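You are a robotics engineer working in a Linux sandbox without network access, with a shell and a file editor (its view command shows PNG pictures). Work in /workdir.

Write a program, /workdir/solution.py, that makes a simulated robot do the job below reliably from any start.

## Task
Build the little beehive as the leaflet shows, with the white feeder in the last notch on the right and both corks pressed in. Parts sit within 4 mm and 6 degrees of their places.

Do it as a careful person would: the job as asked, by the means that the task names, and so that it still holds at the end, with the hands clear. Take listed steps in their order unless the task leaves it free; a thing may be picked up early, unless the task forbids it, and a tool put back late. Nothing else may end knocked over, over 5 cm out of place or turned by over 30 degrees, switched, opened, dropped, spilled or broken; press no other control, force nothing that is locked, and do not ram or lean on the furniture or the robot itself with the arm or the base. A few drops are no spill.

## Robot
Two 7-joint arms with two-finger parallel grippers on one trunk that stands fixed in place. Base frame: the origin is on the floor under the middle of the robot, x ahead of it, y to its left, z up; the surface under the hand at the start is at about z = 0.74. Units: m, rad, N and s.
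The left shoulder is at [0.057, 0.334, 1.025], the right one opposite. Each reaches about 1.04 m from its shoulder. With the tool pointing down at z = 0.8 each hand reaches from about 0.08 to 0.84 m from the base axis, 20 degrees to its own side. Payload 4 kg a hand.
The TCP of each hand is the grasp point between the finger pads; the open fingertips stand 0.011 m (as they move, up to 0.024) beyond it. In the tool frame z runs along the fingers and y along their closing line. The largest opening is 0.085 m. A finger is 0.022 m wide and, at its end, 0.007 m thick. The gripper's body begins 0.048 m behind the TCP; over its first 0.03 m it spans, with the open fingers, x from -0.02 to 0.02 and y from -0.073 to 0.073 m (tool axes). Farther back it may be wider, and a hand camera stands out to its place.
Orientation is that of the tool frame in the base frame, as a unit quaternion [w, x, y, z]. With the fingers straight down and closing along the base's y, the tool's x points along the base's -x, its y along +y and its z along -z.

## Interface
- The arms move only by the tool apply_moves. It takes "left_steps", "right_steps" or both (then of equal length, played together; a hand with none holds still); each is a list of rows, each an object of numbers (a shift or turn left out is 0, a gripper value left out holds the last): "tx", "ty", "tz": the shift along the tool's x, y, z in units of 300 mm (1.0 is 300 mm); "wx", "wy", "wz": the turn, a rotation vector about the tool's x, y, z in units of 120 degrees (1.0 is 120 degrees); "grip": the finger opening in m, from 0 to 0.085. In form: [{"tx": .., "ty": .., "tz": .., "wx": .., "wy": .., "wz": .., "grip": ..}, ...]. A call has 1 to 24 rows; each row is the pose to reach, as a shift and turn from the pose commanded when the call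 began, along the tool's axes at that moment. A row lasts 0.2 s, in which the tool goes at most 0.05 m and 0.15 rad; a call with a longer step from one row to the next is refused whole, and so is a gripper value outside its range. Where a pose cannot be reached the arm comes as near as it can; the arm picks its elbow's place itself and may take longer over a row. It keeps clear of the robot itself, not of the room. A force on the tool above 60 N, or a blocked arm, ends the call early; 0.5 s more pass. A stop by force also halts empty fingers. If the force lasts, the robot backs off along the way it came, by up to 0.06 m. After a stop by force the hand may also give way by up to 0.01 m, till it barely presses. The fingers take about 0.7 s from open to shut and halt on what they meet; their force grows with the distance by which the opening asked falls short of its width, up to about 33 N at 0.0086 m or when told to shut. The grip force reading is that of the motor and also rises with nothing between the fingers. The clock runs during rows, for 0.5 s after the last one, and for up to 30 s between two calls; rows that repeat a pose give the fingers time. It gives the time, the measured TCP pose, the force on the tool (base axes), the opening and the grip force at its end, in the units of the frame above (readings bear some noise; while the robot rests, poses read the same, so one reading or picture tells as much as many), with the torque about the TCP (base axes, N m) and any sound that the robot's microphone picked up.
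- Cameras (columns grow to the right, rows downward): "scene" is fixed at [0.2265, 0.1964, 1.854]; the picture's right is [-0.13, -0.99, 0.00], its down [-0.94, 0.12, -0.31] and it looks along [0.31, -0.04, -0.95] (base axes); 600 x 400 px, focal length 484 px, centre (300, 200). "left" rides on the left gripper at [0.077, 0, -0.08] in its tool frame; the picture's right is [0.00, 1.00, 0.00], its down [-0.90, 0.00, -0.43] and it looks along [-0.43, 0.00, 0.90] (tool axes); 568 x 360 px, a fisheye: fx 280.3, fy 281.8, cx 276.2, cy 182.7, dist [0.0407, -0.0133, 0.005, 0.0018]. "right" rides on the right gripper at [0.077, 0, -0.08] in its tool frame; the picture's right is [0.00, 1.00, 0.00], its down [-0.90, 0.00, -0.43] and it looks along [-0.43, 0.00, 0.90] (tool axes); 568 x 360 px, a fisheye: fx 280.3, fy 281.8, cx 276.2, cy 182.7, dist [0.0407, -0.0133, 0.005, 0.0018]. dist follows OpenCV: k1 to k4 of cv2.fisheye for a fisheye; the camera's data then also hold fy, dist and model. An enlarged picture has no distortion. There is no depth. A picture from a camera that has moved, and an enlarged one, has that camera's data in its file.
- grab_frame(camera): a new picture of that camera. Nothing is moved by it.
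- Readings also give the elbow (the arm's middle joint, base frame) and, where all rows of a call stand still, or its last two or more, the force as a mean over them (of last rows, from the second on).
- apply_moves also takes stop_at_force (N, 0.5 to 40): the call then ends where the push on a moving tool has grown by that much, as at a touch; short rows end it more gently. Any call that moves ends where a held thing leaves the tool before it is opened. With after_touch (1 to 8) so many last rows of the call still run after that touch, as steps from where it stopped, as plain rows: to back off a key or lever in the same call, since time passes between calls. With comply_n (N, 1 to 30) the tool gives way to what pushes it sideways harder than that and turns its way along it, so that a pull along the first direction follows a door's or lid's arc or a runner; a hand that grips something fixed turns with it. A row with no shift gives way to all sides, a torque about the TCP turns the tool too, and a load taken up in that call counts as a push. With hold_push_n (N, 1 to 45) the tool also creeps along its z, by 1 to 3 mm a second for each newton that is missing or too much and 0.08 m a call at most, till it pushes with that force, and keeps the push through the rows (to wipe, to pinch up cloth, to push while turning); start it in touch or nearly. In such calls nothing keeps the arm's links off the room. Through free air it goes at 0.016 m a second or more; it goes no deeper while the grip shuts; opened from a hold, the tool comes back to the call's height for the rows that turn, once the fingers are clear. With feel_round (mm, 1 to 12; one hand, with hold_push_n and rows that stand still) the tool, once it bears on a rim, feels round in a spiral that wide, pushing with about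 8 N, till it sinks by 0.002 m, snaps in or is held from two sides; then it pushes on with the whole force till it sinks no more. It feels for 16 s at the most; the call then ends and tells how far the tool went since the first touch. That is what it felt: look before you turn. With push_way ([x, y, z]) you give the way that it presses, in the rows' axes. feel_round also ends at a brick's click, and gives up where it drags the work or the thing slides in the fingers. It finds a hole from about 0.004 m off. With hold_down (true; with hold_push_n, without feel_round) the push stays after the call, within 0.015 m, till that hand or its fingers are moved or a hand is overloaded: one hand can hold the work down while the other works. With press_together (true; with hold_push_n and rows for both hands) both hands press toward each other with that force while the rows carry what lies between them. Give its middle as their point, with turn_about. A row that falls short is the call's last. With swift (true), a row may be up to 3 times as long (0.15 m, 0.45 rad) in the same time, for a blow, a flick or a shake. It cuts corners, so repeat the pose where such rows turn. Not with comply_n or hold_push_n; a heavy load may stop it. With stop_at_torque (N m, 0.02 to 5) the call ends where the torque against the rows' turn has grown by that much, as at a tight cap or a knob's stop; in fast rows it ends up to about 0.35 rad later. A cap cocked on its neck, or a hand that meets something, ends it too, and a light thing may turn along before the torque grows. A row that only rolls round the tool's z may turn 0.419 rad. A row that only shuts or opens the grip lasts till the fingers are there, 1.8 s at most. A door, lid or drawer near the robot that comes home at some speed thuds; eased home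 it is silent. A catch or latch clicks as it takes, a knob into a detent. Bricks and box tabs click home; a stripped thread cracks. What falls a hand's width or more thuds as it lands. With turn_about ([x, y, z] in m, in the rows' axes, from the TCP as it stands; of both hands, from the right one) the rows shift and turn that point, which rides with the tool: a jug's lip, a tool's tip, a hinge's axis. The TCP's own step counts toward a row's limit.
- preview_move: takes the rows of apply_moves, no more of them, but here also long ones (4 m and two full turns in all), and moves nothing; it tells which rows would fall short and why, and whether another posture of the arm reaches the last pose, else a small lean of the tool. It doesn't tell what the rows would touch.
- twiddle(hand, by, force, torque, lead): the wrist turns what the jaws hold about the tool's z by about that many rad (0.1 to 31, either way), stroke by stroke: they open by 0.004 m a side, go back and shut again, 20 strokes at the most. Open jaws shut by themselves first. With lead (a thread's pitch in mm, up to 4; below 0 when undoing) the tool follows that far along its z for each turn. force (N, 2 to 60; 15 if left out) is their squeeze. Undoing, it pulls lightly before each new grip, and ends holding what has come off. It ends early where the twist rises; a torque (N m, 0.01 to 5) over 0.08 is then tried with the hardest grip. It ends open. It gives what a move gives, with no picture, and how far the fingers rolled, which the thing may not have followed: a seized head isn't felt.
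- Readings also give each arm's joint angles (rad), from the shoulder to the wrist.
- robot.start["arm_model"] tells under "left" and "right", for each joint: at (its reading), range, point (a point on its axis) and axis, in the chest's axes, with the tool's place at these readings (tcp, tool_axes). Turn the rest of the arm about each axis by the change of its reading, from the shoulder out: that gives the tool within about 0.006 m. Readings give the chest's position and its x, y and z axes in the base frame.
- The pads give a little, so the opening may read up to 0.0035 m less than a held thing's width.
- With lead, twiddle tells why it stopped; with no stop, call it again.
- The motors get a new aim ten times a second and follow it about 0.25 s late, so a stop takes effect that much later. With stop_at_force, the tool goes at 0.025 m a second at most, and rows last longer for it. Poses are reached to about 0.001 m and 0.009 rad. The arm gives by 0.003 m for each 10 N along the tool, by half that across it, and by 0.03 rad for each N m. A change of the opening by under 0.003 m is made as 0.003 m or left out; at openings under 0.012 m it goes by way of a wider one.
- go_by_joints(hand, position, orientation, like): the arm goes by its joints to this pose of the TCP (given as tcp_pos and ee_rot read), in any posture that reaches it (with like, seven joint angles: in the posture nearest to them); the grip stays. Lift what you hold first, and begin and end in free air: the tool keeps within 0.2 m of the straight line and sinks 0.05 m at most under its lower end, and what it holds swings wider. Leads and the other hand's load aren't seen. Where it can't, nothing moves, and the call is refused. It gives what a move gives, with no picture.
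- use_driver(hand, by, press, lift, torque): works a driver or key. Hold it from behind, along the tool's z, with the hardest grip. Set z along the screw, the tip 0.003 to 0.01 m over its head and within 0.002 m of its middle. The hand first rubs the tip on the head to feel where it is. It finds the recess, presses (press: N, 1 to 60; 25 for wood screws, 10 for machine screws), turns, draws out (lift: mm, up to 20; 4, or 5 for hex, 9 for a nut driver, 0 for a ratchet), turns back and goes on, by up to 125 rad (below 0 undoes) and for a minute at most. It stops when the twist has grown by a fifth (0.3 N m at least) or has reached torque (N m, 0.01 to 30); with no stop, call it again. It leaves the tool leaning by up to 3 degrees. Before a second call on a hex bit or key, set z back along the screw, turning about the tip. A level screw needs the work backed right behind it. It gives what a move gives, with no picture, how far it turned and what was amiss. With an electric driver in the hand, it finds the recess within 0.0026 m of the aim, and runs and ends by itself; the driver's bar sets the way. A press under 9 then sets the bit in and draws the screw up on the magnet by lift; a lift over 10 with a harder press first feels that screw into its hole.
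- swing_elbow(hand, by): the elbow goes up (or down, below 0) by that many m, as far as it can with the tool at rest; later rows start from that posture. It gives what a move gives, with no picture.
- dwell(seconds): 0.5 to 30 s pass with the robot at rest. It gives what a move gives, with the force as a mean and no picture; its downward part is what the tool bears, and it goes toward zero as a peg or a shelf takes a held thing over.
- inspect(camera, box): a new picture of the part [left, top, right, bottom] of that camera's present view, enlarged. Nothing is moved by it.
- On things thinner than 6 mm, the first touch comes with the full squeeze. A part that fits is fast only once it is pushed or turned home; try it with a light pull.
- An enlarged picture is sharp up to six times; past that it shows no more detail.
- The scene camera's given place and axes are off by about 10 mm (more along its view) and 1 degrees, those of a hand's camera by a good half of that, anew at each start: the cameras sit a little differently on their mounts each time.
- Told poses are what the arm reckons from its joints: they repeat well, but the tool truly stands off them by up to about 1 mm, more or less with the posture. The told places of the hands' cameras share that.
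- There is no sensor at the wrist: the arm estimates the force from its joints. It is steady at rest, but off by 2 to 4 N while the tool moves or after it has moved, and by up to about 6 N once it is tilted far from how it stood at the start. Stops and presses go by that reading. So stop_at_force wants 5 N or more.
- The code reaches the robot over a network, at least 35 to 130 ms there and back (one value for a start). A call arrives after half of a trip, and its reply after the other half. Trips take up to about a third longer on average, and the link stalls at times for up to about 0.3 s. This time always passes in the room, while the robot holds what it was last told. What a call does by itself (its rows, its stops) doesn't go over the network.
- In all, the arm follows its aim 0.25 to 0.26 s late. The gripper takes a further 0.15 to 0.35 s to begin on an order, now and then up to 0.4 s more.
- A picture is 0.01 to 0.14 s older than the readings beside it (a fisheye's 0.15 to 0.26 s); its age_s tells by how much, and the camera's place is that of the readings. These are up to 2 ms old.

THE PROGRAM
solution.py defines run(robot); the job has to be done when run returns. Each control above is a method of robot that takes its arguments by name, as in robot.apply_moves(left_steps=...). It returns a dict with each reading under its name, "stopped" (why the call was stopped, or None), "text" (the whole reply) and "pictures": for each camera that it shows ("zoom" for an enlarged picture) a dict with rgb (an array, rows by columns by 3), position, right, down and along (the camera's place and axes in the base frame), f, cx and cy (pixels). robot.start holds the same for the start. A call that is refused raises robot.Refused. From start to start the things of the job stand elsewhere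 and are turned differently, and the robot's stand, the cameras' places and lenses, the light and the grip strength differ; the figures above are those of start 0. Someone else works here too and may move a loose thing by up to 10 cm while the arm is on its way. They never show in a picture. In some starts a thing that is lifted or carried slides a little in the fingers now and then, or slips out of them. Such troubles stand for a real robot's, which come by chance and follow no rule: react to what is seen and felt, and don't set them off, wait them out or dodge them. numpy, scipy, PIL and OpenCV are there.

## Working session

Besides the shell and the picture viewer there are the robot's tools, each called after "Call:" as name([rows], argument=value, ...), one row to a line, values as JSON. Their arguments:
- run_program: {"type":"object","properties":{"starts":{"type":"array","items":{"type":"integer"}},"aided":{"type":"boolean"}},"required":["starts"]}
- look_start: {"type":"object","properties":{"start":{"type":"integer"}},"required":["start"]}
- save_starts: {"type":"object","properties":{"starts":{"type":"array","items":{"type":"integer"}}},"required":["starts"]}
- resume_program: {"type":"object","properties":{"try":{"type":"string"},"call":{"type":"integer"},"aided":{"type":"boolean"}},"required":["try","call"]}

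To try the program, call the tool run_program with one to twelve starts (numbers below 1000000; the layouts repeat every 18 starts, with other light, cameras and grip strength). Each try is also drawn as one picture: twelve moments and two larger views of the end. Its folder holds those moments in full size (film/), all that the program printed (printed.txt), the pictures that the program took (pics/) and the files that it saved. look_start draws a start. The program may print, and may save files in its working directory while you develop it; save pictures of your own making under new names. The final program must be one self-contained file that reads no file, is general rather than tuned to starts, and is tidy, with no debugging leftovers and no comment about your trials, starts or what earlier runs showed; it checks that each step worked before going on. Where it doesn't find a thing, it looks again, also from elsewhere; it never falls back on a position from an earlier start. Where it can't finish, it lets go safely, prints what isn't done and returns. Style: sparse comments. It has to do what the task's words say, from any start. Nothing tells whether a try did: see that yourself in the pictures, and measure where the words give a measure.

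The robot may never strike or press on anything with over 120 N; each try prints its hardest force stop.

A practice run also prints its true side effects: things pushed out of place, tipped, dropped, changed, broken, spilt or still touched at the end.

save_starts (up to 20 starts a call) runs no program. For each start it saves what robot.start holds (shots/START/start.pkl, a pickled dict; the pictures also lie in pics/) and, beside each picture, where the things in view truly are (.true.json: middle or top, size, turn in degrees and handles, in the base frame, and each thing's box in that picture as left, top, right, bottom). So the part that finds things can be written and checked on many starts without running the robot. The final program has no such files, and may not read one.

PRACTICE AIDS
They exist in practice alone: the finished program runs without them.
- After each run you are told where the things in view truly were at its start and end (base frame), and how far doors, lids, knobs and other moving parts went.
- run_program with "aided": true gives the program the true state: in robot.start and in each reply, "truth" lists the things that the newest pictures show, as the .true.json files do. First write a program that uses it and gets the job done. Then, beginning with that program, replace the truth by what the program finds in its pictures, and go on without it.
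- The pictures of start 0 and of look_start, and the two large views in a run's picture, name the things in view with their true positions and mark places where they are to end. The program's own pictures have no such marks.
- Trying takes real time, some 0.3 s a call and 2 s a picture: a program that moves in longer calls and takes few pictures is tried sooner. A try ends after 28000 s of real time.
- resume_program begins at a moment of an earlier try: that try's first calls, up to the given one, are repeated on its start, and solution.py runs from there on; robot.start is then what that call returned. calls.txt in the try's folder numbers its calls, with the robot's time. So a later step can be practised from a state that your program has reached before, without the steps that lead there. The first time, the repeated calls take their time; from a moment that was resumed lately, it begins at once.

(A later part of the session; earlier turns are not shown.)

```bash
cd /workdir && cat src/h_build.py
```

```text
# ---------------------------------------------------------------- carrying a part

IN_HAND, ON_TABLE = (0.0015, 0.0005, 0.001, 0.005, 0.02, 0.005), (0.002, 0.002, 0.0008, 0.002, 0.002, 0.01)
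SLIDES = [k * np.array([0.003, 0, 0.004, 0, 0.06, 0]) for k in (1, 2.5, 4)]
NUDGES = ((0, 0), (0, 0), (0, 1), (1, 0), (-1, 0), (0, -1), (1, 2), (-1, -2))


def sideways(part, T):
    """How far the part's underside lies beside where it would at that pose."""
    shape = part.shape
    corners = shape.middle + shape.half * np.array([(a, b, -1) for a, b in CORNERS])
    return np.linalg.norm((apply(T, corners) - apply(part.T, corners))[:, :2], axis=1).max()


def lowest_tip(R):
    """From the TCP to where the closed fingertips first touch a level face."""
    return R[:3, :3] @ [-np.clip(0.06 * R[2, 0], -0.009, 0.009), 0, fingertip(0)]


def refit(belief, view, others, shifts=(), spreads=(), enough=0.7):
    """Fits one body to a picture; if that is poor, shifted starts and ever wider searches compete, at a handicap."""
    body, start, trials = belief.body, belief.body.T, []

    def attempt(T, handicap, spread=None):
        body.T = T
        if spread is not None:
            polish(body, [view], others, spread, belief.axes, belief.pivot, 6, int(2e5 * spread[0]))
        fit([Belief(body, belief.doubt, belief.axes, belief.pivot) if trials else belief], [view], others, (2, 1.5, 1, 0.7, 0.7))
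        trials.append((evidence(body, [view], others), handicap, body.T))
        marks, _, body.T = max(trials, key=lambda t: (t[0] - 0.3).sum() / (len(trials[0][0]) + 8) - t[1])
        body.quality = marks.sum() / (len(marks) + 8)
    attempt(start, 0)
    for shift in shifts if body.quality < enough + 0.15 else ():
        attempt(shifted(start, shift), 0.1)
    for spread in spreads:
        if body.quality < enough:
            attempt(start, 0.14 if shifts else 0.05, spread)


class Carry:
    """One job: a part is taken, brought over its place, let in and released."""

    def __init__(self, bench, job):
        self.bench, self.job = bench, job
        self.arm, self.part, self.grasp = job.arm, job.part, job.grasp
        self.origin, self.taken, self.held = None, None, None

    def spot(self, wide):
        """Looks at the part where it stands."""
        view, others = self.bench.look(self.arm), self.bench.without(self.part)
        seen = self.part.put(self.part.T)
        refit(Belief(seen, wide * np.array([0.002, 0.002, 0.001, 0.015, 0.015, 0.04])), view, others)
        for free in (False, True):
            if seen.quality < SURE + 0.06 or wide == 1 and not free:
                trial = settle(self.part.put(self.part.T), [view], others, wide, free)
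                if trial.quality > seen.quality + (0.05 if gap(trial.T, seen.T)[1] < 1 else -0.03):
                    seen = trial
        note("spot", self.part.kind, round(seen.quality, 2), *shown(seen.T, self.part.T))  # DEV
        keep("scene", [(b.kind, b.T) for b in [seen, *others]])  # DEV
        if seen.quality < CLOSE:
            raise Lost(f"the {self.part.kind} is not where it was")
        self.part.T = seen.T
        return view

    def approach(self):
        """Hovers over the part; tells whether a close look bears out the plan."""
        before = self.part.T
        self.bench.go(self.arm, backed(before @ self.grasp.T, HOVER))
        view, trusted, self.bench.recounted = self.spot(1.0), self.bench.recounted, False
        if not trusted and self.bench.forget_absent([view]):
            self.bench.recount(self.part.middle)
            return False
        return self.still_fits(before)

    def still_fits(self, before):
        found = holds(self.bench, self.part.kind, self.part.T, lift_of(self.part), self.bench.without(self.part),
                      [(self.arm, self.grasp)])
        for hold in found.values():
            self.job = self.job._replace(take=hold.opening)
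        return bool(found) and gap(before, self.part.T)[1] < 0.4

    def take(self):
        arm, part = self.arm, self.part
        arm.grip(self.job.take)
        for far in (0.04, 0.034, 0.012, 0):
            aim = backed(part.T @ self.grasp.T, far)
            if not arm.feel(aim, pace=0.005 if far else 0.002) and gap(arm.pose, aim)[0] > 3 * MM:
                raise Trouble(f"the fingers met something beside the {part.kind}")
            if far == 0.04:
                before = part.T
                self.spot(0.4)
                if apart(before, part.T, 0.002, 0.03) and not self.still_fits(before):
                    raise Trouble(f"the {part.kind} lies otherwise than it seemed")
        arm.grip(0)
        if abs(arm.opening - self.grasp.width) > min(3.5 * MM, 0.7 * self.grasp.width):
            raise Trouble(f"the fingers did not close on the {part.kind}")
        error = inv(arm.pose) @ part.T @ self.grasp.T
        self.taken = self.held = pose(error[:3, 3] * [1, 0, 1], rot(rotvec(error) * EY)) @ inv(self.grasp.T)
        part.T = arm.pose @ self.held
        self.origin = Place(TABLE_TOP, inv(TABLE_TOP.T) @ part.T, lift_of(part) / MM - 20)
        top = shifted(arm.pose, lift_of(part) * EZ)
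        if not (arm.feel(top, force=12) or arm.feel(top, force=12)):
            raise Trouble(f"the {part.kind} does not come free")

    def check_grip(self):
        if self.arm.opening < 0.5 * self.grasp.width:
            raise Slipped(f"the {self.part.kind} slipped out")
        self.part.T = self.arm.pose @ self.held

    def sight(self, place, wide=False, enough=0.7):
        """Measures the held part, which may have slid, and its place in one picture."""
        self.check_grip()
        bench, part, tool = self.bench, self.part, self.arm.pose
        view = bench.look(self.arm)
        pads = apply(tool, (fingertip(self.grasp.width) - 0.008) * EZ)
        before = part.T, place.aim()  # DEV
        drops = [far * MM * unit(tool[:3, :3] @ (tool[2, :3] * [-1, 0, -1])) for far in (3, 6, 9, 12, 15, 18, 22)]
        refit(Belief(part, IN_HAND, tool[:3, :3], pads, tool @ self.taken), view, bench.without(part), drops, SLIDES, enough)
        self.held = inv(tool) @ part.T
        if apart(self.held, self.taken, 0.003, 0.04):
            note("SLID", part.kind, *shown(self.held @ self.grasp.T, self.taken @ self.grasp.T))  # DEV
            self.taken = self.held
        group = bench.hive if place.host in bench.hive else [place.host]
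        if place.host is not TABLE_TOP and part.kind != "roof":
            whole = joined(group)
            refit(Belief(whole, ON_TABLE, pivot=place.aim()[:3, 3], T=levelled(whole.T)), view, bench.without(*group),
                  spreads=[(0.004, 0.004, 0, 0, 0, 0.02)] * wide)
            note("   host", round(whole.quality, 2), *shown(whole.T @ inv(group[0].T) @ before[1], before[1]))  # DEV
            if wide and whole.quality < CLOSE - 0.05:
                raise Trouble(f"the {place.host.kind} is not where it was")
            carry(group, whole.T)
            if place.host is not group[0]:
                refit(Belief(place.host, (0.001, 0.001, 0.0002, 0.003, 0.001, 0.005), pivot=place.aim()[:3, 3]), view,
                      bench.without(place.host))
        note("   held", round(part.quality, 2), *shown(part.T, before[0]), "off", *shown(part.T, place.aim()))  # DEV
        keep("scene", [(b.kind, b.T) for b in bench.things])  # DEV
        keep("held", part.kind, self.held, self.taken, self.grasp.width)  # DEV

    def tool_at(self, place, offset):
        return place.aim(offset) @ inv(self.held)

    def line_up(self, place, stops):
        for k, stop in enumerate(stops):
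            for attempt in range(4):
                if (k or attempt) and not self.arm.feel(self.tool_at(place, stop), pace=0.004):
                    return False
                self.sight(place, wide=k == 0)
                if sideways(self.part, place.aim(stop)) < (0.6 if k == len(stops) - 1 else 1.5 if k else 3) * MM:
                    break
        return True

    def let_in(self, place, mouth):
        """Lowers the part from just above its mouth; tells whether it came down to its seat."""
        top, slack = mouth[2], {"screen": 0.003, "cork": 0.005}.get(self.part.kind, 0.004)
        levels = [(top - 0.011, 0.0015), *((z, 0.005) for z in np.linspace(top - 0.011, 0.005, int(top / 0.04) + 2)[1:])]
        for level, pace in (levels if top > 0.02 else []) + [(-0.0035, 0.0015)]:
            aim = self.tool_at(place, np.r_[mouth[:2], level])
            for push in (TOUCH, TOUCH + 5):
                self.arm.feel(aim, pace=pace, force=push)
                self.check_grip()
                note("   down", self.height(place) / MM) if level < 0 else None  # DEV
                if self.height(place) < max(level, 0) + slack:
                    break
            else:
                return False
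            self.sight(place, enough=0.5)
        return self.height(place) < slack + MM

    def height(self, place):
        return self.part.T[2, 3] - place.aim()[2, 3]

    def bring(self, place):
        self.check_grip()
        self.bench.go(self.arm, self.tool_at(place, place.stops[0]), self.part)
        for nudge in NUDGES:
            stops = place.stops + place.local[:3, :2] @ nudge * [MM, MM, 0]
            if self.line_up(place, stops) and self.let_in(place, stops[-1]):
                return
            self.check_grip()
            note("RETRY", self.part.kind, self.height(place))  # DEV
            self.arm.feel(shifted(self.arm.pose, (stops[0, 2] - self.height(place)) * EZ), force=15)
        raise Trouble(f"the {self.part.kind} does not go in")

    def release(self, opening):
        self.held = None
        if self.arm.force[2] > TOUCH:
            self.arm.move(self.arm.pose)
        self.arm.grip(opening)
        if room(hand_at(self.arm.pose, OPEN), [TABLE_TOP, *self.bench.things]) < 0.05:
            clear = backed(self.arm.pose, HOVER)
            self.arm.feel(backed(self.arm.pose, 0.03), force=10)
            self.arm.move(clear)
        self.arm.grip(OPEN)

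    def check_seat(self):
        """Looks where the released part stayed, and which way round."""
        part, aim = self.part, self.part.T
        view, others = self.bench.look(self.arm), self.bench.without(part)
        trials = [part.put(T) for T in (look_alikes(part.put(aim))[:4] if part.kind in ("post", "front") else [aim])]
        for trial in trials:
            refit(Belief(trial, (0.002, 0.002, 0.002, 0.01, 0.01, 0.02)), view, others)
        seen = max(trials, key=lambda t: (evidence(t, [view], others) - 0.4).sum() + 8 * (t is trials[0]))
        note("SITS", part.kind, round(gap(seen.T, aim)[0] / MM, 1), round(seen.quality, 2), self.arm.readings["clock"], *shown(seen.T, aim))  # DEV
        keep("scene", [(b.kind, b.T) for b in [seen, *others]])  # DEV
        if seen.quality < SEEN:
            raise Lost(f"the {part.kind} is not seen in its place")
        part.T = seen.T

    def run(self):
        place = self.job.place
        self.take()
        self.bring(place)
        self.release(self.job.leave)
        self.part.T = place.rest(self.part.kind)
        if place.host in self.bench.hive:
            self.check_seat()

    def holding(self):
        return self.held is not None and self.arm.opening > 0.5 * self.grasp.width

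    def abandon(self):
        """Sets a held part back where it came from, and frees the hand."""
        with contextlib.suppress(Trouble):
            if self.holding():
                self.bring(self.origin)
                self.release(self.job.take)
        with contextlib.suppress(Trouble):
            if self.holding():
                self.arm.feel(shifted(self.arm.pose, (TABLE - self.arm.pose[2, 3]) * EZ))
                self.part.T = self.arm.pose @ self.held
        if self.arm.opening < OPEN - 0.003:
            self.release(self.job.take)


# ---------------------------------------------------------------- the whole job

def perform(bench, job):
    """Tries a job; tells whether it went without trouble."""
    note("JOB", job.part.kind, job.part.middle, "to", job.place.host.kind, job.arm.name, round(job.cost, 1), job.grasp.width,  # DEV
         np.degrees(np.arccos([-(T @ job.grasp.T)[2, 2] for T in (job.part.T, job.place.aim())])).round())  # DEV
    carrying = Carry(bench, job)
    try:
        if job.part.kind == "roof":
            bench.measure_hive(job.arm, job.place.aim(job.place.stops[0]) @ job.grasp.T)
        if not carrying.approach():
            return False
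        carrying.run()
        return True
    except Trouble as trouble:
        note("TROUBLE", trouble)  # DEV
        if isinstance(trouble, Lost):
            last = job.arm.pose[:3, 3] if isinstance(trouble, Slipped) else job.part.middle
            carrying.release(job.take)
            bench.find_anew(job.part, last, job.place.rest(job.part.kind))
        else:
            carrying.abandon()
            job.grasp.cost += 0.4
            bench.find_anew(job.part)
            if carrying.origin:
                bench.recount(job.place.aim()[:3, 3])
        return False


def drag_clear(bench, part):
    """Slides a part, under the closed fingertips, toward where the fingers can get round it."""
    others, options = [bench.clutter, *bench.without(part)], []
    faces = apply(part.T, part.shape.face)
    spread = np.linalg.norm((faces - part.middle)[:, :2], axis=1)
    top, now = max(faces[spread < spread.min() + 0.005], key=lambda p: p[2]), min(room(part, others), MM)
    for way in (0.025 * R[0] for R in spins(12)):
        free = min(room(part.put(shifted(part.T, way * share)), others) for share in (0.3, 0.6, 1))
        if free < now - 0.5 * MM or np.linalg.norm((bench.spots - top - way)[:, :2], axis=1).min() > 0.06:
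            continue
        after = least_cost(holds(bench, part.kind, shifted(part.T, way), lift_of(part), others))
        for arm, roll in itertools.product(bench.arms, spins(12)):
            for tilt in (0, 0.3, 0.6):
                R = arm.facing(top, tilt) @ roll
                T = pose(top - lowest_tip(R), R)
                margin = min(room(hand_at(shifted(T, d), 0), others, 0.012) for d in (0, way, 0.04 * EZ))
                if margin > 3 * MM and all(arm.solve(shifted(T, d)) is not None for d in (0, way, 0.06 * EZ, way + 0.06 * EZ)):
                    options.append((min(after, 6) + tilt + 0.01 / margin - 40 * free, arm, T, way))
                    break
    if not options:
        raise Trouble(f"no way was found to take the {part.kind}")
    _, arm, T, way = min(options, key=lambda option: option[0])
    note("DRAG", way)  # DEV
    bench.go(arm, shifted(T, 0.06 * EZ))
    arm.grip(0)
    arm.feel(shifted(T, 0.008 * EZ))
    arm.feel(shifted(T, -0.008 * EZ), pace=0.001)
    arm.feel(shifted(arm.pose, -MM * EZ), shifted(arm.pose, way - MM * EZ), pace=0.003, force=20)
    arm.move(shifted(T, way + 0.06 * EZ))
    arm.grip(OPEN)


def outlook(bench, kind, T):
    """What will stand on the table when a kind's turn comes, with the floor at that pose, and the kind's slots."""
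    hive = [Body("floor", T)]
    for earlier in itertools.takewhile(kind.__ne__, SLOTS):
        hive += [Body(earlier, slot[0].aim()) for slot in empty_slots(earlier, hive)]
    gone = {kind, *(b.kind for b in hive)}
    return hive + [b for b in bench.things if b.kind not in gone], empty_slots(kind, hive)


def in_reach(bench, T, spare):
    """Whether the arms can fill all slots of a hive that stands at that pose, or a little farther off."""
    for kind in ("gate", "back", "front", "side", *HANGERS, "roof"):
        later, slots = outlook(bench, kind, shifted(T, spare * EX))
        among = None
        for part in bench.loose(kind)[:1] * (kind != "gate"):
            among = holds(bench, kind, part.T, lift_of(part), later) or None
        if not all(any(least_cost(reach(bench, kind, place, later, among)) < 8 for place in slot) for slot in slots):
            return False
    return True


def draw_near(bench):
    """Sets the floor a little nearer if a slot of the hive would be out of reach."""
    for _ in range(3):
        floor = bench.hive[0]
        if in_reach(bench, floor.T, 0.002):
            return
        others = bench.without(floor)
        takes, job = holds(bench, "floor", floor.T, lift_of(floor), others), None
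        moves = itertools.product((0.015, 0.03, 0.044, 0.07, 0.1), (0, 0.5, -0.5, 1, -1, 1.5, -1.5), (0, 0.2, -0.2, 0.45, -0.45))
        for far, heading, angle in sorted(moves, key=lambda move: move[0] + 0.05 * abs(move[2])):
            T = nudged(levelled(floor.T), np.r_[-far * rot(EZ * heading)[0], EZ * angle], floor.T[:3, 3])
            if room(floor.put(T), others) > 0.008 and in_reach(bench, T, 0.012):
                place = Place(TABLE_TOP, inv(TABLE_TOP.T) @ T, 2)
                job = cheapest(pair_up(floor, takes, place, reach(bench, "floor", place, others, takes)))
                if job:
                    break
        if not job:
            return
        if perform(bench, job):
            bench.find_anew(floor)
        if not bench.hive:
            raise Trouble("the floor was not found")


def clear_early(bench, kind):
    """Moves small parts aside if the growing hive would shut them in, or if they rest on the walls."""
    for _ in range(4):
        (later, slots), jobs = outlook(bench, kind, bench.hive[0].T), []
        for part in bench.loose(kind):
            now, then = (holds(bench, kind, part.T, lift_of(part), things) for things in (bench.without(part), later))
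            if least_cost(then) > least_cost(now) + 0.5 or room(part, [b for b in bench.things if b.kind in WALLS]) < 2 * MM:
                jobs.append(detour(bench, part, now, [reach(bench, kind, place, later) for place in slots[0]], later))
        if not any(jobs):
            return
        perform(bench, cheapest(jobs))


def tick_off(bench, kind):
    """Counts the parts that were seen in their slots as built in; gives the slots that are still empty."""
    for part, place in itertools.product(bench.loose(kind), itertools.chain(*empty_slots(kind, bench.hive))):
        aim = place.rest(kind)
        if kind == "cork":
            aim = pose(aim[:3, 3], rot(EZ * yaw_of(part.T)))
        if part not in bench.hive and not apart(part.T, aim, 0.007 if kind == "cork" else 0.0035, 0.09):
            part.T = aim
            bench.hive.append(part)
    return empty_slots(kind, bench.hive)


def fill(bench, kind):
    stuck = False
    for _ in range(8 + 4 * COUNTS[kind]):
        slots = tick_off(bench, kind)
        if not slots:
            return
        if not bench.loose(kind):
            bench.recount()
        if not bench.loose(kind):
            raise Trouble(f"a {kind} was not found")
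        job = plan(bench, bench.loose(kind), slots[:1] if kind == "frame" else slots)
        if job:
            perform(bench, job)
        else:
            if stuck and kind not in WALLS + HANGERS:
                drag_clear(bench, bench.loose(kind)[0])
            bench.find_anew(bench.loose(kind)[0])
        stuck = not job
    if tick_off(bench, kind):
        raise Trouble(f"too many tries with the {kind}")


def press(bench, cork):
    """Presses a cork with the closed fingertips until it snaps home, or sinks no further."""
    others = bench.without(cork)
    found = holds(bench, "cork", cork.T, 0.04, others)
    if not found:
        raise Trouble("a cork is out of reach")
    arm, grasp = min(found, key=lambda key: found[key].cost + 10 * key[1].T[2, 2])
    for force in (32, 32, 40, 40):
        hover = backed(cork.T @ grasp.T, HOVER)
        bench.go(arm, hover)
        seen = settle(cork.put(cork.T), [bench.look(arm)], others, 0.6)
        if seen.quality < CLOSE:
            bench.recount(cork.middle)
            continue
        top = pose(np.r_[seen.T[:2, 3], cork.T[2, 3] + 0.022] - lowest_tip(hover), hover[:3, :3])
        arm.grip(0)
        arm.move(shifted(top, 0.016 * EZ))
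        firm = not arm.feel(shifted(top, -0.03 * EZ), pace=0.002, force=force)
        snapped, proud = "snap" in arm.heard, arm.pose[2, 3] - top[2, 3]
        note("pressed", firm, snapped, (arm.pose[:3, 3] - top[:3, 3]) / MM)  # DEV
        arm.move(shifted(top, 0.016 * EZ), hover)
        arm.grip(OPEN)
        if snapped or firm and force == 40 and proud < 3 * MM:
            return
    raise Trouble("a cork is not pressed home")


def run(robot):
    bench, problem = Bench(robot), None
    try:
        bench.survey()
        note("FOUND", *(f"{b.kind} {b.quality:.2f}" for b in bench.things if b.quality < 0.66), bench.missing())  # DEV
        keep("scene", [(b.kind, b.T) for b in bench.things])  # DEV
        draw_near(bench)
        for kind in ("gate", "cork"):
            clear_early(bench, kind)
        for kind in SLOTS:
            fill(bench, kind)
        for cork in bench.hive[:-3:-1]:
            press(bench, cork)
    except Trouble as trouble:
        problem = trouble
    for arm in bench.arms:
        with contextlib.suppress(Trouble):
            bench.park(arm)
    left = [f"{n} x {kind}" for kind in SLOTS for n in [COUNTS[kind] - sum(b.kind == kind for b in bench.hive)] if n]
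    print(f"Stopped: {problem}. Not done: {', '.join([*left, 'pressing the corks'])}." if problem else "The hive is built.")
```

```bash
cd /workdir && cat src/a_base.py src/b_shapes.py src/b2_kit.py
```

```text
"""Builds the little beehive: finds the parts by fitting their shapes to pictures and sets them in one by one."""
import contextlib
import itertools
import time
from collections import namedtuple
from functools import cached_property, lru_cache

import cv2
import numpy as np
from numpy.linalg import inv
from scipy import ndimage
from scipy.optimize import least_squares, linear_sum_assignment
from scipy.spatial import cKDTree
from scipy.spatial.transform import Rotation

MM = 0.001
PI = np.pi
TABLE = 0.74
HANDS = ("left", "right")
EX, EY, EZ = np.eye(3)


# ---------------------------------------------------------------- poses

def pose(p=(0, 0, 0), R=None):
    T = np.eye(4)
    T[:3, 3] = p
    if R is not None:
        T[:3, :3] = R
    return T


def rot(v):
    return cv2.Rodrigues(np.asarray(v, float))[0]


def rotvec(R):
    return Rotation.from_matrix(R[:3, :3]).as_rotvec()


def at(x=0.0, y=0.0, z=0.0, yaw=0.0):
    """A pose given in millimetres."""
    return pose(np.array([x, y, z]) * MM, rot(EZ * yaw))


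def turn(v):
    return pose(R=rot(v))


def apply(T, points):
    return points @ T[:3, :3].T + T[:3, 3]


def shifted(T, d):
    return pose(T[:3, 3] + d, T[:3, :3])


def nudged(T, step, pivot):
    R = rot(step[3:])
    return pose(R @ (T[:3, 3] - pivot) + pivot + step[:3], R @ T[:3, :3])


def norm(v):
    return float(np.linalg.norm(v))


def unit(v):
    return v / (np.linalg.norm(v, axis=-1, keepdims=True) + 1e-12)


def gap(A, B):
    return norm(A[:3, 3] - B[:3, 3]), norm(rotvec(A[:3, :3].T @ B[:3, :3]))


def apart(A, B, far, angle):
    return bool(np.any(np.greater(gap(A, B), (far, angle))))


def yaw_of(T):
    return np.arctan2(T[1, 0], T[0, 0])


def levelled(T):
    return pose([*T[:2, 3], TABLE], rot(EZ * yaw_of(T)))


def thin(rows, count):
    return rows if len(rows) <= count else rows[np.random.default_rng(0).permutation(len(rows))[:count]]


def segment_distance(p, a, b):
    t = np.clip((p - a) @ (b - a) / ((b - a) @ (b - a) + 1e-12), 0, 1)
    return np.linalg.norm(p - a - t[..., None] * (b - a), axis=-1)


# ---------------------------------------------------------------- shapes (millimetres)

TOP, WOOD, GREEN, YELLOW, RED, WHITE, OTHER = (1 << k for k in range(7))
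ANY = WOOD | GREEN | YELLOW | RED | WHITE | OTHER


def block(colour, x, y, z, holes=()):
    """Boxes that make up a block with square holes; a single number is a half width."""
    def span(*ranges):
        return np.array([(-r, r) if np.isscalar(r) else sorted(r) for r in ranges], float).T
    pieces = [span(x, y, z)]
    for hole in holes:
        h, kept = span(*hole), []
        for b in pieces:
            if np.any(h[0] >= b[1]) or np.any(h[1] <= b[0]):
                kept.append(b)
                continue
            for axis, side in itertools.product((2, 0, 1), (0, 1)):
                if b[0, axis] < h[side, axis] < b[1, axis]:
                    kept.append(b.copy())
                    kept[-1][1 - side, axis] = b[side, axis] = h[side, axis]
        pieces = kept
    return [(b[0] * MM, b[1] * MM, colour) for b in pieces]


def around(c, r):
    return c - r, c + r


class Shape:
    """A union of boxes, with sample points on its edges and faces."""

    def __init__(self, boxes, rings=(), pitch=3.0, round_=False):
        self.lo, self.hi, self.colours = (np.array(a) for a in zip(*boxes))
        picks = np.array(list(itertools.product((False, True), repeat=3)))
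        self.bound(np.where(picks, self.hi[:, None], self.lo[:, None]))
        if pitch:
            self.sample_edges(rings, pitch * MM, round_)
            self.sample_faces(2 * pitch * MM)
            self.skin = np.vstack([self.edge[::3], thin(self.face, 250)])
            self.slack = np.zeros(len(self.skin))

    def bound(self, corners):
        lo, hi = corners.min((0, 1)), corners.max((0, 1))
        self.corners, self.middle, self.half, self.radius = corners, (lo + hi) / 2, (hi - lo) / 2, norm(hi - lo) / 2

    @cached_property
    def outward(self):
        """Which face points have nothing of the shape in front of them."""
        return ~np.any([self.inside(self.face + far * self.normal) for far in np.arange(0.002, 0.05, 0.0035)], axis=0)

    def inside(self, p):
        p = p[..., None, :]
        return ((p > self.lo) & (p < self.hi)).all(-1).any(-1)

    def sample_edges(self, rings, pitch, round_):
        points, ways = [], []
        for a in () if round_ else range(3):
            b, c = (a + 1) % 3, (a + 2) % 3
            cuts = np.unique(np.r_[self.lo[:, a], self.hi[:, a]].round(6))
            lines = {(u, v) for lo, hi in zip(self.lo.round(6), self.hi.round(6))
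                     for u in (lo[b], hi[b]) for v in (lo[c], hi[c])}
            for u, v in sorted(lines):
                probe = np.zeros((4, len(cuts) - 1, 3))
                probe[..., a] = (cuts[1:] + cuts[:-1]) / 2
                probe[..., b] = u + 1e-5 * np.array([[1], [1], [-1], [-1]])
                probe[..., c] = v + 1e-5 * np.array([[1], [-1], [1], [-1]])
                change = np.diff(np.r_[0, self.inside(probe).sum(0) == 1, 0].astype(int))
                for start, end in zip(cuts[change > 0], cuts[change < 0]):
                    n = max(1, round((end - start) / pitch))
                    p = np.zeros((n, 3))
                    p[:, a], p[:, b], p[:, c] = start + (np.arange(n) + 0.5) * (end - start) / n, u, v
                    points.append(p)
                    ways.append(np.tile(np.eye(3)[a], (n, 1)))
        for x, y, z, r in rings:
            t = np.linspace(0, 2 * PI, 28, endpoint=False)
            points.append(np.c_[x + r * np.cos(t), y + r * np.sin(t), z + 0 * t] * MM)
            ways.append(np.c_[-np.sin(t), np.cos(t), 0 * t])
        self.edge, self.way = np.vstack(points), np.vstack(ways)

    def sample_faces(self, pitch):
        points, normals, colours = [], [], []
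        for (lo, hi, colour), a, side in itertools.product(zip(self.lo, self.hi, self.colours), range(3), (-1, 1)):
            counts = np.maximum(1, np.round((hi - lo) / pitch)).astype(int)
            ticks = [l + (np.arange(n) + 0.5001) * (h - l) / n for l, h, n in zip(lo, hi, counts)]
            ticks[a] = [hi[a] if side > 0 else lo[a]]
            normal = side * np.eye(3)[a]
            p = np.stack(np.meshgrid(*ticks), -1).reshape(-1, 3)
            p = p[~self.inside(p + 1e-5 * normal)]
            points.append(p)
            normals.append(np.tile(normal, (len(p), 1)))
            colours += [colour] * len(p)
        self.face, self.normal, self.tint = np.vstack(points), np.vstack(normals), np.array(colours)

    def hides(self, eye, points, grow=0.0):
        """Which sight lines from the eye to the points pass through the shape."""
        ray = points - eye
        step = 1 / np.where(np.abs(ray) < 1e-9, 1e-9, ray)
        last = 1 - 0.0008 / np.linalg.norm(ray, axis=1)

        def crossed(lo, hi, rows):
            a, b = (lo - grow - eye) * step[rows, None], (hi + grow - eye) * step[rows, None]
            enter, leave = np.minimum(a, b).max(2), np.maximum(a, b).min(2)
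            return ((enter < leave - 1e-6) & (enter < last[rows, None]) & (leave > 0)).any(1)
        hit = crossed(self.middle - self.half, self.middle + self.half, slice(None))
        hit[hit] = crossed(self.lo, self.hi, hit.copy())
        return hit

    def distance(self, points):
        d = np.maximum(self.lo - points[:, None], points[:, None] - self.hi)
        return (np.linalg.norm(np.maximum(d, 0), axis=2) + np.minimum(d.max(2), 0)).min(1)


class Group(Shape):
    """Bodies that move as one, in the frame of the first."""

    def __init__(self, bodies):
        self.members = [b.put(inv(bodies[0].T) @ b.T) for b in bodies]
        corners, self.edge, self.face = (np.concatenate([apply(m.T, getattr(m.shape, name)) for m in self.members])
                                         for name in ("corners", "edge", "face"))
        self.way, self.normal = (np.concatenate([getattr(m.shape, name) @ m.T[:3, :3].T for m in self.members])
                                 for name in ("way", "normal"))
        self.tint = np.concatenate([m.shape.tint for m in self.members])
        self.bound(corners)

    def inside(self, p):
        return np.any([m.shape.inside(apply(inv(m.T), p)) for m in self.members], axis=0)

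    def hides(self, eye, points, grow=0.0):
        hit = np.zeros(len(points), bool)
        for m in self.members[::-1]:
            hit[~hit] = m.shape.hides(apply(inv(m.T), eye), apply(inv(m.T), points[~hit]), grow)
        return hit


class Body:
    def __init__(self, kind, T, shape=None):
        self.kind, self.T, self.shape = kind, T, shape or SHAPES[kind]
        self.quality = 0.0

    @property
    def middle(self):
        return apply(self.T, self.shape.middle)

    @property
    def bottom(self):
        return apply(self.T, self.shape.corners)[..., 2].min()

    def put(self, T):
        return Body(self.kind, T, self.shape)


def joined(bodies):
    return Body(bodies[0].kind, bodies[0].T, Group(bodies) if len(bodies) > 1 else bodies[0].shape)


def carry(bodies, T):
    """Moves the first body to a pose, and the others with it."""
    change = T @ inv(bodies[0].T)
    for body in bodies:
        body.T = change @ body.T


CORNERS = ((1, 1), (-1, 1), (-1, -1), (1, -1))
NOTCHES = (-70, -42, -14, 14, 42, 70)
DECK = 26
STRIP_SOCKETS, STRIP_SLOT = (-120, -58, 4, 66), 124


def kit():
    teeth = [(around(x, 6.8), 7, (90, 101)) for x in NOTCHES]
    sockets = [(around(97 * a, 8.35), around(68 * b, 8.35), (11, 27)) for a, b in CORNERS]
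    grooves = [((-16, -8), (-3.5, 9.5), 200), ((-3.5, 9.5), (-16, -8), 200)]
    slots = [(99, around(y, 6.9), (6, 40)) for y in (-75, -25, 25, 75)]

    def hanger(colour, holes=()):
        ends = [((6 * a, 12 * a), (64 * b, 78 * b), 20) for a, b in CORNERS]
        return block(colour, 11, 77, (-9, 0), [*ends, *holes]) + block(colour, 5.9, 15.8, (0, 16.5))

    def disc(r, z):
        return [box for a in (0.3, PI / 4, PI / 2 - 0.3) for box in block(WOOD, r * np.cos(a), r * np.sin(a), z)]
    return {
        "floor": Shape(block(WOOD, 118, 89, (0, DECK), [(56, 36, (20.5, 27)), (46, 26.5, 30), *sockets])
                       + block(YELLOW, 46, (-125, -89), (10, 18))),
        "screen": Shape(block(WHITE, 54.9, 35, (0, 3.9)) + block(WHITE, 21.1, 5.5, (3.9, 16.8)), pitch=2),
        "post": Shape(block(WOOD, 15, 15, (0, 120), grooves) + block(WOOD, 8, 8, (-14, 0)), pitch=2),
        "side": Shape(block(GREEN, 59.4, 6, (0, 100)), pitch=2),
        "back": Shape(block(GREEN, 88.4, 6, (0, 100), teeth)),
        "front": Shape(block(YELLOW, 88.4, 6, (0, 100), [*teeth, (16, 7, (4, 16))])
                       + block(YELLOW | WOOD | WHITE, 29, (-12, -6), (4, 33.5), [(18, 20, 40), (23.2, 10, 40)])),
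        "gate": Shape(block(RED, 22.5, (-3, 0), (0, 68), [(around(x, 3.5), 9, (5.5, 14.4)) for x in (-11, 0, 11)])
                      + block(RED, 8.95, (-17.3, -3), (51.5, 67.5)), pitch=1.5),
        "frame": Shape(hanger(WOOD) + block(WOOD, 7.7, 50, (-80, -9), [(9, 44, (-74, 0))])
                       + block(YELLOW, 2, 44, (-74, -9))),
        "feeder": Shape(hanger(WHITE, [(6.8, (20 * s, 43 * s), 30) for s in (1, -1)]) + block(WHITE, 10.5, 50, (-80, -9))),
        "roof": Shape(block(GREEN, 122, 93, (0, 34), [(114, 85, 24)]) + block(WOOD, 40, 8, (34, 54.5)),
                      rings=[(70 * s, 34 * s, 34, 10.3) for s in (1, -1)]),
        "cork": Shape(disc(9.8, (0, 9.3)) + disc(14.8, (9.3, 20)) + disc(12.8, (20, 22)),
                      rings=[(0, 0, 9.6, 15), (0, 0, 20.3, 15)], pitch=2, round_=True),
        "strip": Shape(block(WOOD, 145, 30, (0, 30), [*((around(x, 8.7), 8.7, (15, 31)) for x in STRIP_SOCKETS),
                                                      (around(STRIP_SLOT, 2.1), 23.2, (8, 31))])),
        "rack": Shape(block(WOOD, 55, 96, (0, 30), [(35, 99, 40), *slots]) + block(WOOD, 35, 58, (0, 6), [(40, 42, 9)])),
        "stand": Shape(block(WOOD, 125, 76, (0, 90), [(130, 66, (10, 99))])),
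    }


SHAPES = kit()


def fingertip(opening):
    """How far the fingertips stand beyond the TCP."""
    return np.sqrt(0.05715 ** 2 - (opening / 2 - 0.005) ** 2) - 0.0322


@lru_cache(None)
def hand_shape(opening_mm, camera):
    half, tip = opening_mm / 2, fingertip(opening_mm * MM) / MM
    boxes = block(OTHER, 20, 43, (-100, -47)) + block(OTHER, 38, 38, (-300, -100))
    if camera:
        boxes += (block(OTHER, (-56, 96), 16, (-120, -80), [((-34, 60), 20, (-100, 0))])
                  + block(OTHER, (38, 80), 45, (-165, -132)) + block(OTHER, 50, 50, (-360, -250)))
    for s in (1, -1):
        boxes += (block(OTHER, 11, (s * half, s * (half + 7)), (tip - 38, tip - 2))
                  + block(OTHER, 9, (s * half, s * (half + 7)), (tip - 2, tip))
                  + block(OTHER, 7.5, (s * (half + 7), s * (half + 13)), (tip - 38, tip - 6))
                  + block(OTHER, 18, (s * half, s * (half + 16)), (-50, tip - 38))
                  + block(OTHER, 15, (s * (half + 16), s * (half + 34)), (tip - 56, tip - 41))
                  + block(OTHER, 15, (s * (half + 16), s * (0.66 * half + 47)), (tip - 72, tip - 56))
                  + block(OTHER, 15, (s * 40, s * (0.27 * half + 62)), (-95, tip - 72)))
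    shape = Shape(boxes, pitch=0)
    skin, slack = [], []
    for lo, hi in zip(shape.lo, shape.hi):
        pitch, extra = (0.006, 0) if hi[2] > -0.01 else (0.011, 0.002) if hi[2] > -0.09 else (0.02, 0.008)
        grid = np.stack(np.meshgrid(*[np.linspace(l, h, int((h - l) / pitch) + 2) for l, h in zip(lo, hi)]), -1)
        skin.append(grid[((grid == lo) | (grid == hi)).any(-1)])
        slack += [extra] * len(skin[-1])
    shape.skin, shape.slack = np.vstack(skin), np.array(slack)
    return shape


def hand_at(T, opening, camera=True):
    return Body("hand", T, hand_shape(round(opening / MM), camera))
```

```bash
cd /workdir && cat src/c_fit.py
```

```text
# ---------------------------------------------------------------- pictures

TABLE_HUE = np.array([0.35, 0.10])
HUES = ((TOP, 0.35, 0.10), (TOP, 0.29, 0.07), (WOOD, 0.2, 0.23), (WOOD, 0.11, 0.16), (GREEN, -0.17, 0.28),
        (YELLOW, 0.2, 0.62), (YELLOW, 0.05, 0.5), (RED, 0.62, 0.05), (WHITE, 0, 0), (OTHER, -0.3, -0.03))


def hue_of(rgb):
    logs = np.log(rgb + 6.0)
    return logs[..., :2] - logs[..., 1:]


def hue_table():
    hues = np.array(HUES)
    grid = np.stack(np.meshgrid(*[np.arange(256) / 100 - 0.8] * 2, indexing="ij"), -1)
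    return hues[np.linalg.norm(grid[..., None, :] - hues[:, 1:], axis=-1).argmin(-1), 0].astype(np.uint8)


HUE_TABLE = hue_table()


def pick(image, uv, how=cv2.INTER_LINEAR):
    return cv2.remap(image, np.asarray(uv, np.float32), None, how, borderMode=cv2.BORDER_REPLICATE)


class Camera:
    """What is learnt of a camera: its true pose in its told one, and its colour cast."""

    def __init__(self):
        self.mount, self.cast = np.eye(4), np.zeros(2)

    def balance(self, images):
        pixels = np.vstack([cv2.blur(image, (5, 5))[::5, ::5].reshape(-1, 3) for image in images])
        hues, centre = hue_of(pixels[pixels.max(1) > 60].astype(float)), TABLE_HUE + [0.03, 0]
        for radius in (0.16, 0.13, 0.1, 0.08, 0.06):
            near = np.linalg.norm(hues - centre, axis=1) < radius
            if near.any():
                centre = np.median(hues[near], axis=0)
        self.cast = centre - TABLE_HUE


class View:
    """A pinhole picture; blinds are the robot's own parts that may stand in it."""

    def __init__(self, picture, camera, blinds=()):
        self.rgb = picture["rgb"]
        self.f, self.centre = picture["f"], np.array([picture["cx"], picture["cy"]]) - 0.5
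        u, _, vt = np.linalg.svd(np.array([picture["right"], picture["down"], picture["along"]]).T)
        self.told = pose(picture["position"], u @ vt)
        self.camera, self.blinds, self.slip = camera, list(blinds), np.eye(4)
        self.size = np.array(self.rgb.shape[1::-1])

    @property
    def T(self):
        return self.told @ self.camera.mount @ self.slip

    @cached_property
    def smooth(self):
        return cv2.GaussianBlur(self.rgb.astype(np.float32), (0, 0), 0.7)

    @cached_property
    def labels(self):
        soft = cv2.GaussianBlur(self.smooth, (0, 0), 0.9)
        index = np.clip((hue_of(soft) - self.camera.cast + 0.805) * 100, 0, 255).astype(np.uint8)
        labels = HUE_TABLE[index[..., 0], index[..., 1]]
        labels[soft.max(2) < 22] = OTHER
        labels[(soft[..., 1] > 243) & (soft[..., 2] > 215)] = WOOD | WHITE
        return labels

    @cached_property
    def grain(self):
        """Edge strength and direction as a double-angle vector, sharp and blurred."""
        gx, gy = (cv2.Sobel(self.smooth, cv2.CV_32F, *d, scale=0.125) for d in ((1, 0), (0, 1)))
        field = np.dstack([(gx * gx - gy * gy).sum(2), 2 * (gx * gy).sum(2)])
        field /= np.linalg.norm(field, axis=2, keepdims=True) + 90
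        return field, cv2.GaussianBlur(field, (0, 0), 2.5)

    def project(self, points):
        c = apply(inv(self.T), points)
        return c[..., :2] / np.maximum(c[..., 2:], 1e-3) * self.f + self.centre

    def within(self, uv, border=3):
        return ((uv > border) & (uv < self.size - 1 - border)).all(-1)

    def scale(self, point):
        return self.f / max(0.05, apply(inv(self.T), point)[2])

    def sees(self, points, bodies):
        eye = self.T[:3, 3]
        seen = self.within(self.project(points))
        if not seen.any():
            return seen
        middle = points.mean(0)
        spread = np.linalg.norm(points - middle, axis=1).max()
        for grow, group in ((-2e-5, bodies), (0.002, self.blinds)):
            for body in group:
                if seen.any() and segment_distance(body.middle, eye, middle) < body.shape.radius + spread:
                    back = inv(body.T)
                    seen[seen] = ~body.shape.hides(apply(back, eye), apply(back, points[seen]), grow)
        return seen

    def cover(self, body):
        mask = np.zeros(self.rgb.shape[:2], np.uint8)
        corners = apply(body.T, body.shape.corners)
        ahead = (apply(inv(self.T), corners)[..., 2] > 0.01).all(1)
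        for box in self.project(corners[ahead]):
            cv2.fillConvexPoly(mask, cv2.convexHull(box.round().astype(np.int32)), 255)
        return cv2.dilate(mask, np.ones((5, 5), np.uint8))

    def unexplained(self, bodies):
        """The labels, with 0 where the bodies or the robot account for them."""
        taken = np.zeros_like(self.labels)
        for body in bodies:
            taken |= self.cover(body) & np.uint8(np.bitwise_or.reduce(body.shape.tint) | OTHER)
        for blind in self.blinds:
            taken |= self.cover(blind)
        return self.labels * (self.labels & taken == 0)

    def tinted(self, points, tints):
        return pick(self.labels, self.project(points), cv2.INTER_NEAREST) & tints > 0

    def edges_of(self, body, others):
        """The body's edge points that this picture should show clear of other edges."""
        points, ways = apply(body.T, body.shape.edge), body.shape.way @ body.T[:3, :3].T
        rows = np.flatnonzero(self.sees(points, [body, *others]))
        if len(rows) < 3:
            return rows[:0]
        points, ways = points[rows], ways[rows]
        uv = self.project(points)
        tangent = self.project(points + MM * ways) - uv
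        length = np.linalg.norm(tangent, axis=1)
        tangent = unit(tangent)
        i, j = cKDTree(uv).query_pairs(max(4.0, 2.5 * np.median(length)), output_type="ndarray").T
        d = uv[j] - uv[i]
        close = np.abs(d[:, 0] * tangent[i, 1] - d[:, 1] * tangent[i, 0]) < 3
        close &= np.abs((tangent[i] * tangent[j]).sum(1)) > 0.9
        close &= np.linalg.norm(np.cross(points[j] - points[i], ways[i]), axis=1) > 1.4 * MM
        depth = np.linalg.norm(points - self.T[:3, 3], axis=1)
        i, j = i[close], j[close]
        blurred = length * depth / self.f < 0.2 * MM
        blurred[np.where(depth[i] - points[i, 2] > depth[j] - points[j, 2], i, j)] = True
        return rows[~blurred]

    def faces_of(self, body, others):
        points = apply(body.T, body.shape.face)
        facing = (unit(self.T[:3, 3] - points) * (body.shape.normal @ body.T[:3, :3].T)).sum(1)
        rows = thin(np.flatnonzero(facing > 0.2), 120)
        return rows[self.sees(points[rows], [body, *others])] if len(rows) else rows

    def find_edges(self, points, ways, reach):
        """For each edge point: the picture's normal, and the offset and strength of the likeliest edge along it."""
        uv = self.project(points)
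        tangent = self.project(points + MM * ways) - uv
        length = np.linalg.norm(tangent, axis=1, keepdims=True)
        normal = unit(tangent)[:, ::-1] * [-1, 1]
        tangent = unit(tangent) * np.clip(length, 0.7, 3)
        steps = np.arange(-np.ceil(reach) - 2, np.ceil(reach) + 2.5)
        grid = uv[:, None] + steps[:, None] * normal[:, None]
        profile = sum(pick(self.smooth, grid + k * tangent[:, None], cv2.INTER_CUBIC) for k in (-0.8, 0, 0.8)) / 3
        slope = np.linalg.norm(profile[:, 2:] - profile[:, :-2], axis=2) / 2
        before, here, after = slope[:, :-2], slope[:, 1:-1], slope[:, 2:]
        merit = ((here >= before) & (here > after) & (here > 3)) * np.sqrt(np.minimum(here, 30))
        merit = merit * np.exp(-(steps[2:-2] / reach) ** 2)
        best = np.arange(len(uv)), merit.argmax(1)
        bend = np.minimum(before[best] - 2 * here[best] + after[best], -1e-6)
        offset = steps[2:-2][best[1]] + np.clip((before[best] - after[best]) / (2 * bend), -0.5, 0.5)
        return normal, offset, here[best] * (merit[best] > 0)

    def agreement(self, points, ways, blurred):
        uv = self.project(points)
        t = unit(self.project(points + MM * ways) - uv)
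        g = pick(self.grain[blurred], uv)
        return g[..., 0] * (t[..., 1] ** 2 - t[..., 0] ** 2) - g[..., 1] * 2 * t[..., 0] * t[..., 1]


# ---------------------------------------------------------------- fitting shapes to pictures

def best_views(body, views, others, count):
    points = apply(body.T, thin(body.shape.face, 30))
    shares = np.array([v.sees(points, others).mean() for v in views])
    merit = shares * np.sqrt([v.scale(body.middle) for v in views])
    rays = unit(np.array([v.T[:3, 3] for v in views]) - body.middle)
    chosen = []
    while len(chosen) < count and (merit * (shares > 0.25)).max() > 0:
        k = (merit * (shares > 0.25)).argmax()
        chosen.append(views[k])
        merit *= np.minimum(1, np.linalg.norm(rays - rays[k], axis=1) / 0.35 + 0.3)
        merit[k] = 0
    return chosen


def evidence(body, views, others):
    """How well the pictures bear out each of the body's edge points, from 0 to 1; less where its colours are wrong."""
    edges, colours = [], []
    for view in views:
        rows = view.edges_of(body, others)
        if len(rows):
            points, ways = apply(body.T, body.shape.edge[rows]), body.shape.way[rows] @ body.T[:3, :3].T
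            reach = max(2, 1.5 * MM * view.scale(body.middle))
            _, offset, strength = view.find_edges(points, ways, reach)
            aligned = np.clip(view.agreement(points[None], ways[None], False)[0] * 4, 0, 1)
            edges.append(aligned * (strength > 0) * np.exp(-(1.5 * offset / reach) ** 2))
        rows = view.faces_of(body, others)
        if len(rows):
            colours.append(view.tinted(apply(body.T, body.shape.face[None, rows]), body.shape.tint[rows])[0])
    if not edges or not colours:
        return np.zeros(0)
    return np.concatenate(edges) * min(1, np.concatenate(colours).mean() / 0.8)


def quality(body, views, others=()):
    marks = evidence(body, views, others)
    return marks.sum() / (len(marks) + 8)


def polish(body, views, others, spread, axes=np.eye(3), pivot=None, rounds=5, first=200):
    """Random search for the pose whose edges and colours agree best; spread is its range about the given axes."""
    rng = np.random.default_rng(0)
    pivot = body.middle if pivot is None else pivot
    shape, start = body.shape, body.T
    shown = [(v, thin(v.edges_of(body, others), 90), thin(v.faces_of(body, others), 40)) for v in views]
    shown = [(v, e, f) for v, e, f in shown if len(e) and len(f)]
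    if not shown:
        return
    spread = np.array(spread, float)
    elite = np.zeros((1, 6))
    for k in range(rounds):
        count = 160 if k else first
        fresh = elite[rng.integers(len(elite), size=count)] + rng.normal(size=(count, 6)) * spread * 0.5 ** k
        steps = np.vstack([elite, fresh])
        turns = Rotation.from_rotvec(steps[:, 3:] @ axes.T).as_matrix().transpose(0, 2, 1)
        shifts = (pivot + steps[:, :3] @ axes.T)[:, None]
        score = 0
        for view, e, f in shown:
            points = (apply(start, shape.edge[e]) - pivot) @ turns + shifts
            ways = shape.way[e] @ start[:3, :3].T @ turns
            tints = view.tinted((apply(start, shape.face[f]) - pivot) @ turns + shifts, shape.tint[f])
            score = score + len(e) * (view.agreement(points, ways, k < rounds - 2).mean(1) + 0.6 * tints.mean(1))
        elite = steps[np.argsort(-score)[:8]]
    body.T = nudged(start, np.r_[axes @ elite[0, :3], axes @ elite[0, 3:]], pivot)


class Belief:
    """What is known of a body before a fit: a pose, and its doubt about a pivot along given axes."""

    def __init__(self, body, doubt, axes=np.eye(3), pivot=None, T=None):
        self.body, self.doubt, self.axes = body, np.array(doubt, float), axes
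        self.T = body.T if T is None else T
        self.pivot = apply(self.T, body.shape.middle) if pivot is None else pivot

    def rows(self):
        D = self.T @ inv(self.body.T)
        weigh = np.kron(np.eye(2), self.axes.T) / self.doubt[:, None]
        return weigh, weigh @ np.r_[apply(D, self.pivot) - self.pivot, rotvec(D)]


def fit(beliefs, views, others=(), reaches=(3, 2, 1.2, 0.8, 0.8), loose=None):
    """Draws the bodies' edges onto the pictures' edges; loose gives the doubt of pictures that may move as well."""
    loose = loose or {}
    column = {id(x): 6 * k for k, x in enumerate([*beliefs, *loose])}
    bodies = [b.body for b in beliefs]
    others = [b for b in others if b not in bodies]
    size, shown = 6 * len(column), []
    for k, reach in enumerate(reaches):
        if k in (0, len(reaches) // 2):
            shown = [(b, v, v.edges_of(b.body, [x for x in bodies if x is not b.body] + others))
                     for b in beliefs for v in views]
        H, g = np.zeros((size, size)), np.zeros(size)

        def add(keys, J, r):
            index = np.concatenate([column[id(key)] + np.arange(6) for key in keys])
            H[np.ix_(index, index)] += J.T @ J
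            g[index] += J.T @ r
        for belief, view, rows in shown:
            if len(rows) < 3:
                continue
            body, C = belief.body, view.T
            points = apply(body.T, body.shape.edge[rows])
            c = apply(inv(C), points)
            pixels = max(1.8, reach * MM * view.f / np.median(c[:, 2]))
            normal, offset, strength = view.find_edges(points, body.shape.way[rows] @ body.T[:3, :3].T, pixels)
            weight = np.minimum(strength / 15, 1) / np.sqrt(1 + (offset / (0.3 * pixels)) ** 2) / (0.8 * pixels)
            local = np.c_[normal, -(normal * c[:, :2]).sum(1) / c[:, 2]] * (weight * view.f / c[:, 2])[:, None]
            world = local @ C[:3, :3].T
            J = np.c_[world, np.cross(points - belief.pivot, world)]
            if view in loose:
                add((belief, view), np.c_[J, -local, -np.cross(c, local)], weight * offset)
            else:
                add((belief,), J, weight * offset)
        for belief in beliefs:
            add((belief,), *belief.rows())
        for view, doubt in loose.items():
            weigh = np.diag(1 / np.repeat(doubt, 3))
            add((view,), weigh, -weigh @ np.r_[view.slip[:3, 3], rotvec(view.slip)])
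        step = np.linalg.solve(H, g).reshape(-1, 6)
        for belief, d in zip(beliefs, step):
            belief.body.T = nudged(belief.body.T, d, belief.pivot)
        for view, d in zip(loose, step[len(beliefs):]):
            view.slip = view.slip @ pose(d[:3], rot(d[3:]))


class ColourSpace:
    """For each cell over the table, the share of pictures that show a colour there, known bodies left aside."""

    def __init__(self, views, known, colours, cell=0.004):
        self.cell, self.origin = cell, np.array([0.1, -0.75, TABLE])
        nx, ny, nz = (np.array([1.05, 1.55, 0.18]) / cell).astype(int)
        counts = {c: np.zeros((nz, ny, nx), np.uint8) for c in colours}
        total, top = np.zeros((nz, ny, nx), np.uint8), np.zeros((ny, nx), np.uint8)
        for view in views:
            labels = view.unexplained(known)
            P = np.array([[view.f, 0, view.centre[0]], [0, view.f, view.centre[1]], [0, 0, 1]]) @ inv(view.T)[:3]
            for k in range(nz):
                H = np.c_[P[:, :2] * cell, P @ np.r_[self.origin + EZ * k * cell, 1]]
                layer = cv2.warpPerspective(labels, H, (nx, ny), flags=cv2.INTER_NEAREST | cv2.WARP_INVERSE_MAP)
                total[k] += layer > 0
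                for c in colours:
                    counts[c][k] += layer & c > 0
                if k == 0:
                    top += layer & TOP
        self.share = {c: counts[c] / (total + np.float32(0.7)) for c in colours}
        top = ndimage.binary_opening(top > 0.5 * total[0], np.ones((3, 3))).astype(np.uint8)
        patches = ndimage.label(top)[0]
        top[np.bincount(patches.ravel())[patches] * cell ** 2 < 0.002] = 0
        if top.any():
            cv2.fillConvexPoly(top, cv2.convexHull(cv2.findNonZero(top)), 1)
        self.inland = ndimage.distance_transform_edt(top) * cell

    def spots(self, mask):
        return self.origin + self.cell * np.c_[np.argwhere(mask)[:, ::-1], np.zeros(mask.sum())]

    def propose(self, shape, rests, count):
        """The likeliest poses of a shape; rests are the poses it may have over the origin."""
        main = np.bincount(shape.tint[shape.outward]).argmax()
        nz, ny, nx = self.share[main].shape
        likely = ndimage.maximum_filter(self.share[main].max(0) > 0.45, int(2 * shape.half.min() / self.cell) + 3)
        likely = ndimage.binary_fill_holes(likely) & (self.inland > 0)
        stride = 1 if shape.radius < 0.12 else 2
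        ys, xs = (stride * a for a in np.nonzero(likely[::stride, ::stride]))
        found = []
        for rest in rests:
            rise = shape.normal @ rest[2, :3]
            usable = shape.outward & (rise > -0.3) & (apply(rest, shape.face)[:, 2] < TABLE + nz * self.cell)
            inner = thin(np.flatnonzero(usable), 160)
            outer = thin(np.flatnonzero(usable & (rise < 0.75)), 100)
            points = apply(rest, np.vstack([(shape.face - 0.001 * shape.normal)[inner],
                                            (shape.face + 0.009 * shape.normal)[outer]]))
            cells = np.round((points - EZ * TABLE) / self.cell).astype(int)
            offsets = (np.clip(cells[:, 2], 0, nz - 1) * ny + cells[:, 1]) * nx + cells[:, 0]
            tints = np.r_[shape.tint[inner], [main] * len(outer)]
            weights = np.r_[np.full(len(inner), 1 / len(inner)), np.full(len(outer), -0.7 / len(outer))]
            spots = ys * nx + xs
            for step, kept in ((12, 2500), (4, 400), (1, 150)):
                score = sum(weights[r] * self.share[tints[r]].take(spots + offsets[r], mode="clip")
                            for r in range(0, len(offsets), step))
                order = np.argsort(-score)[:kept]
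                spots, score = spots[order], score[order]
            found += [(merit, spot % nx, spot // nx, rest) for merit, spot in zip(score, spots) if merit > 0.12]
        poses, middles = [], np.full((1, 3), 9.0)
        for _, x, y, rest in sorted(found, key=lambda f: -f[0])[:6000]:
            T = shifted(rest, np.r_[self.origin[:2] + self.cell * np.array([x, y]), 0])
            if np.linalg.norm(middles - apply(T, shape.middle), axis=1).min() > max(0.02, 0.25 * shape.radius):
                poses.append(T)
                middles = np.vstack([middles, apply(T, shape.middle)])
                if len(poses) == count:
                    break
        return poses
```

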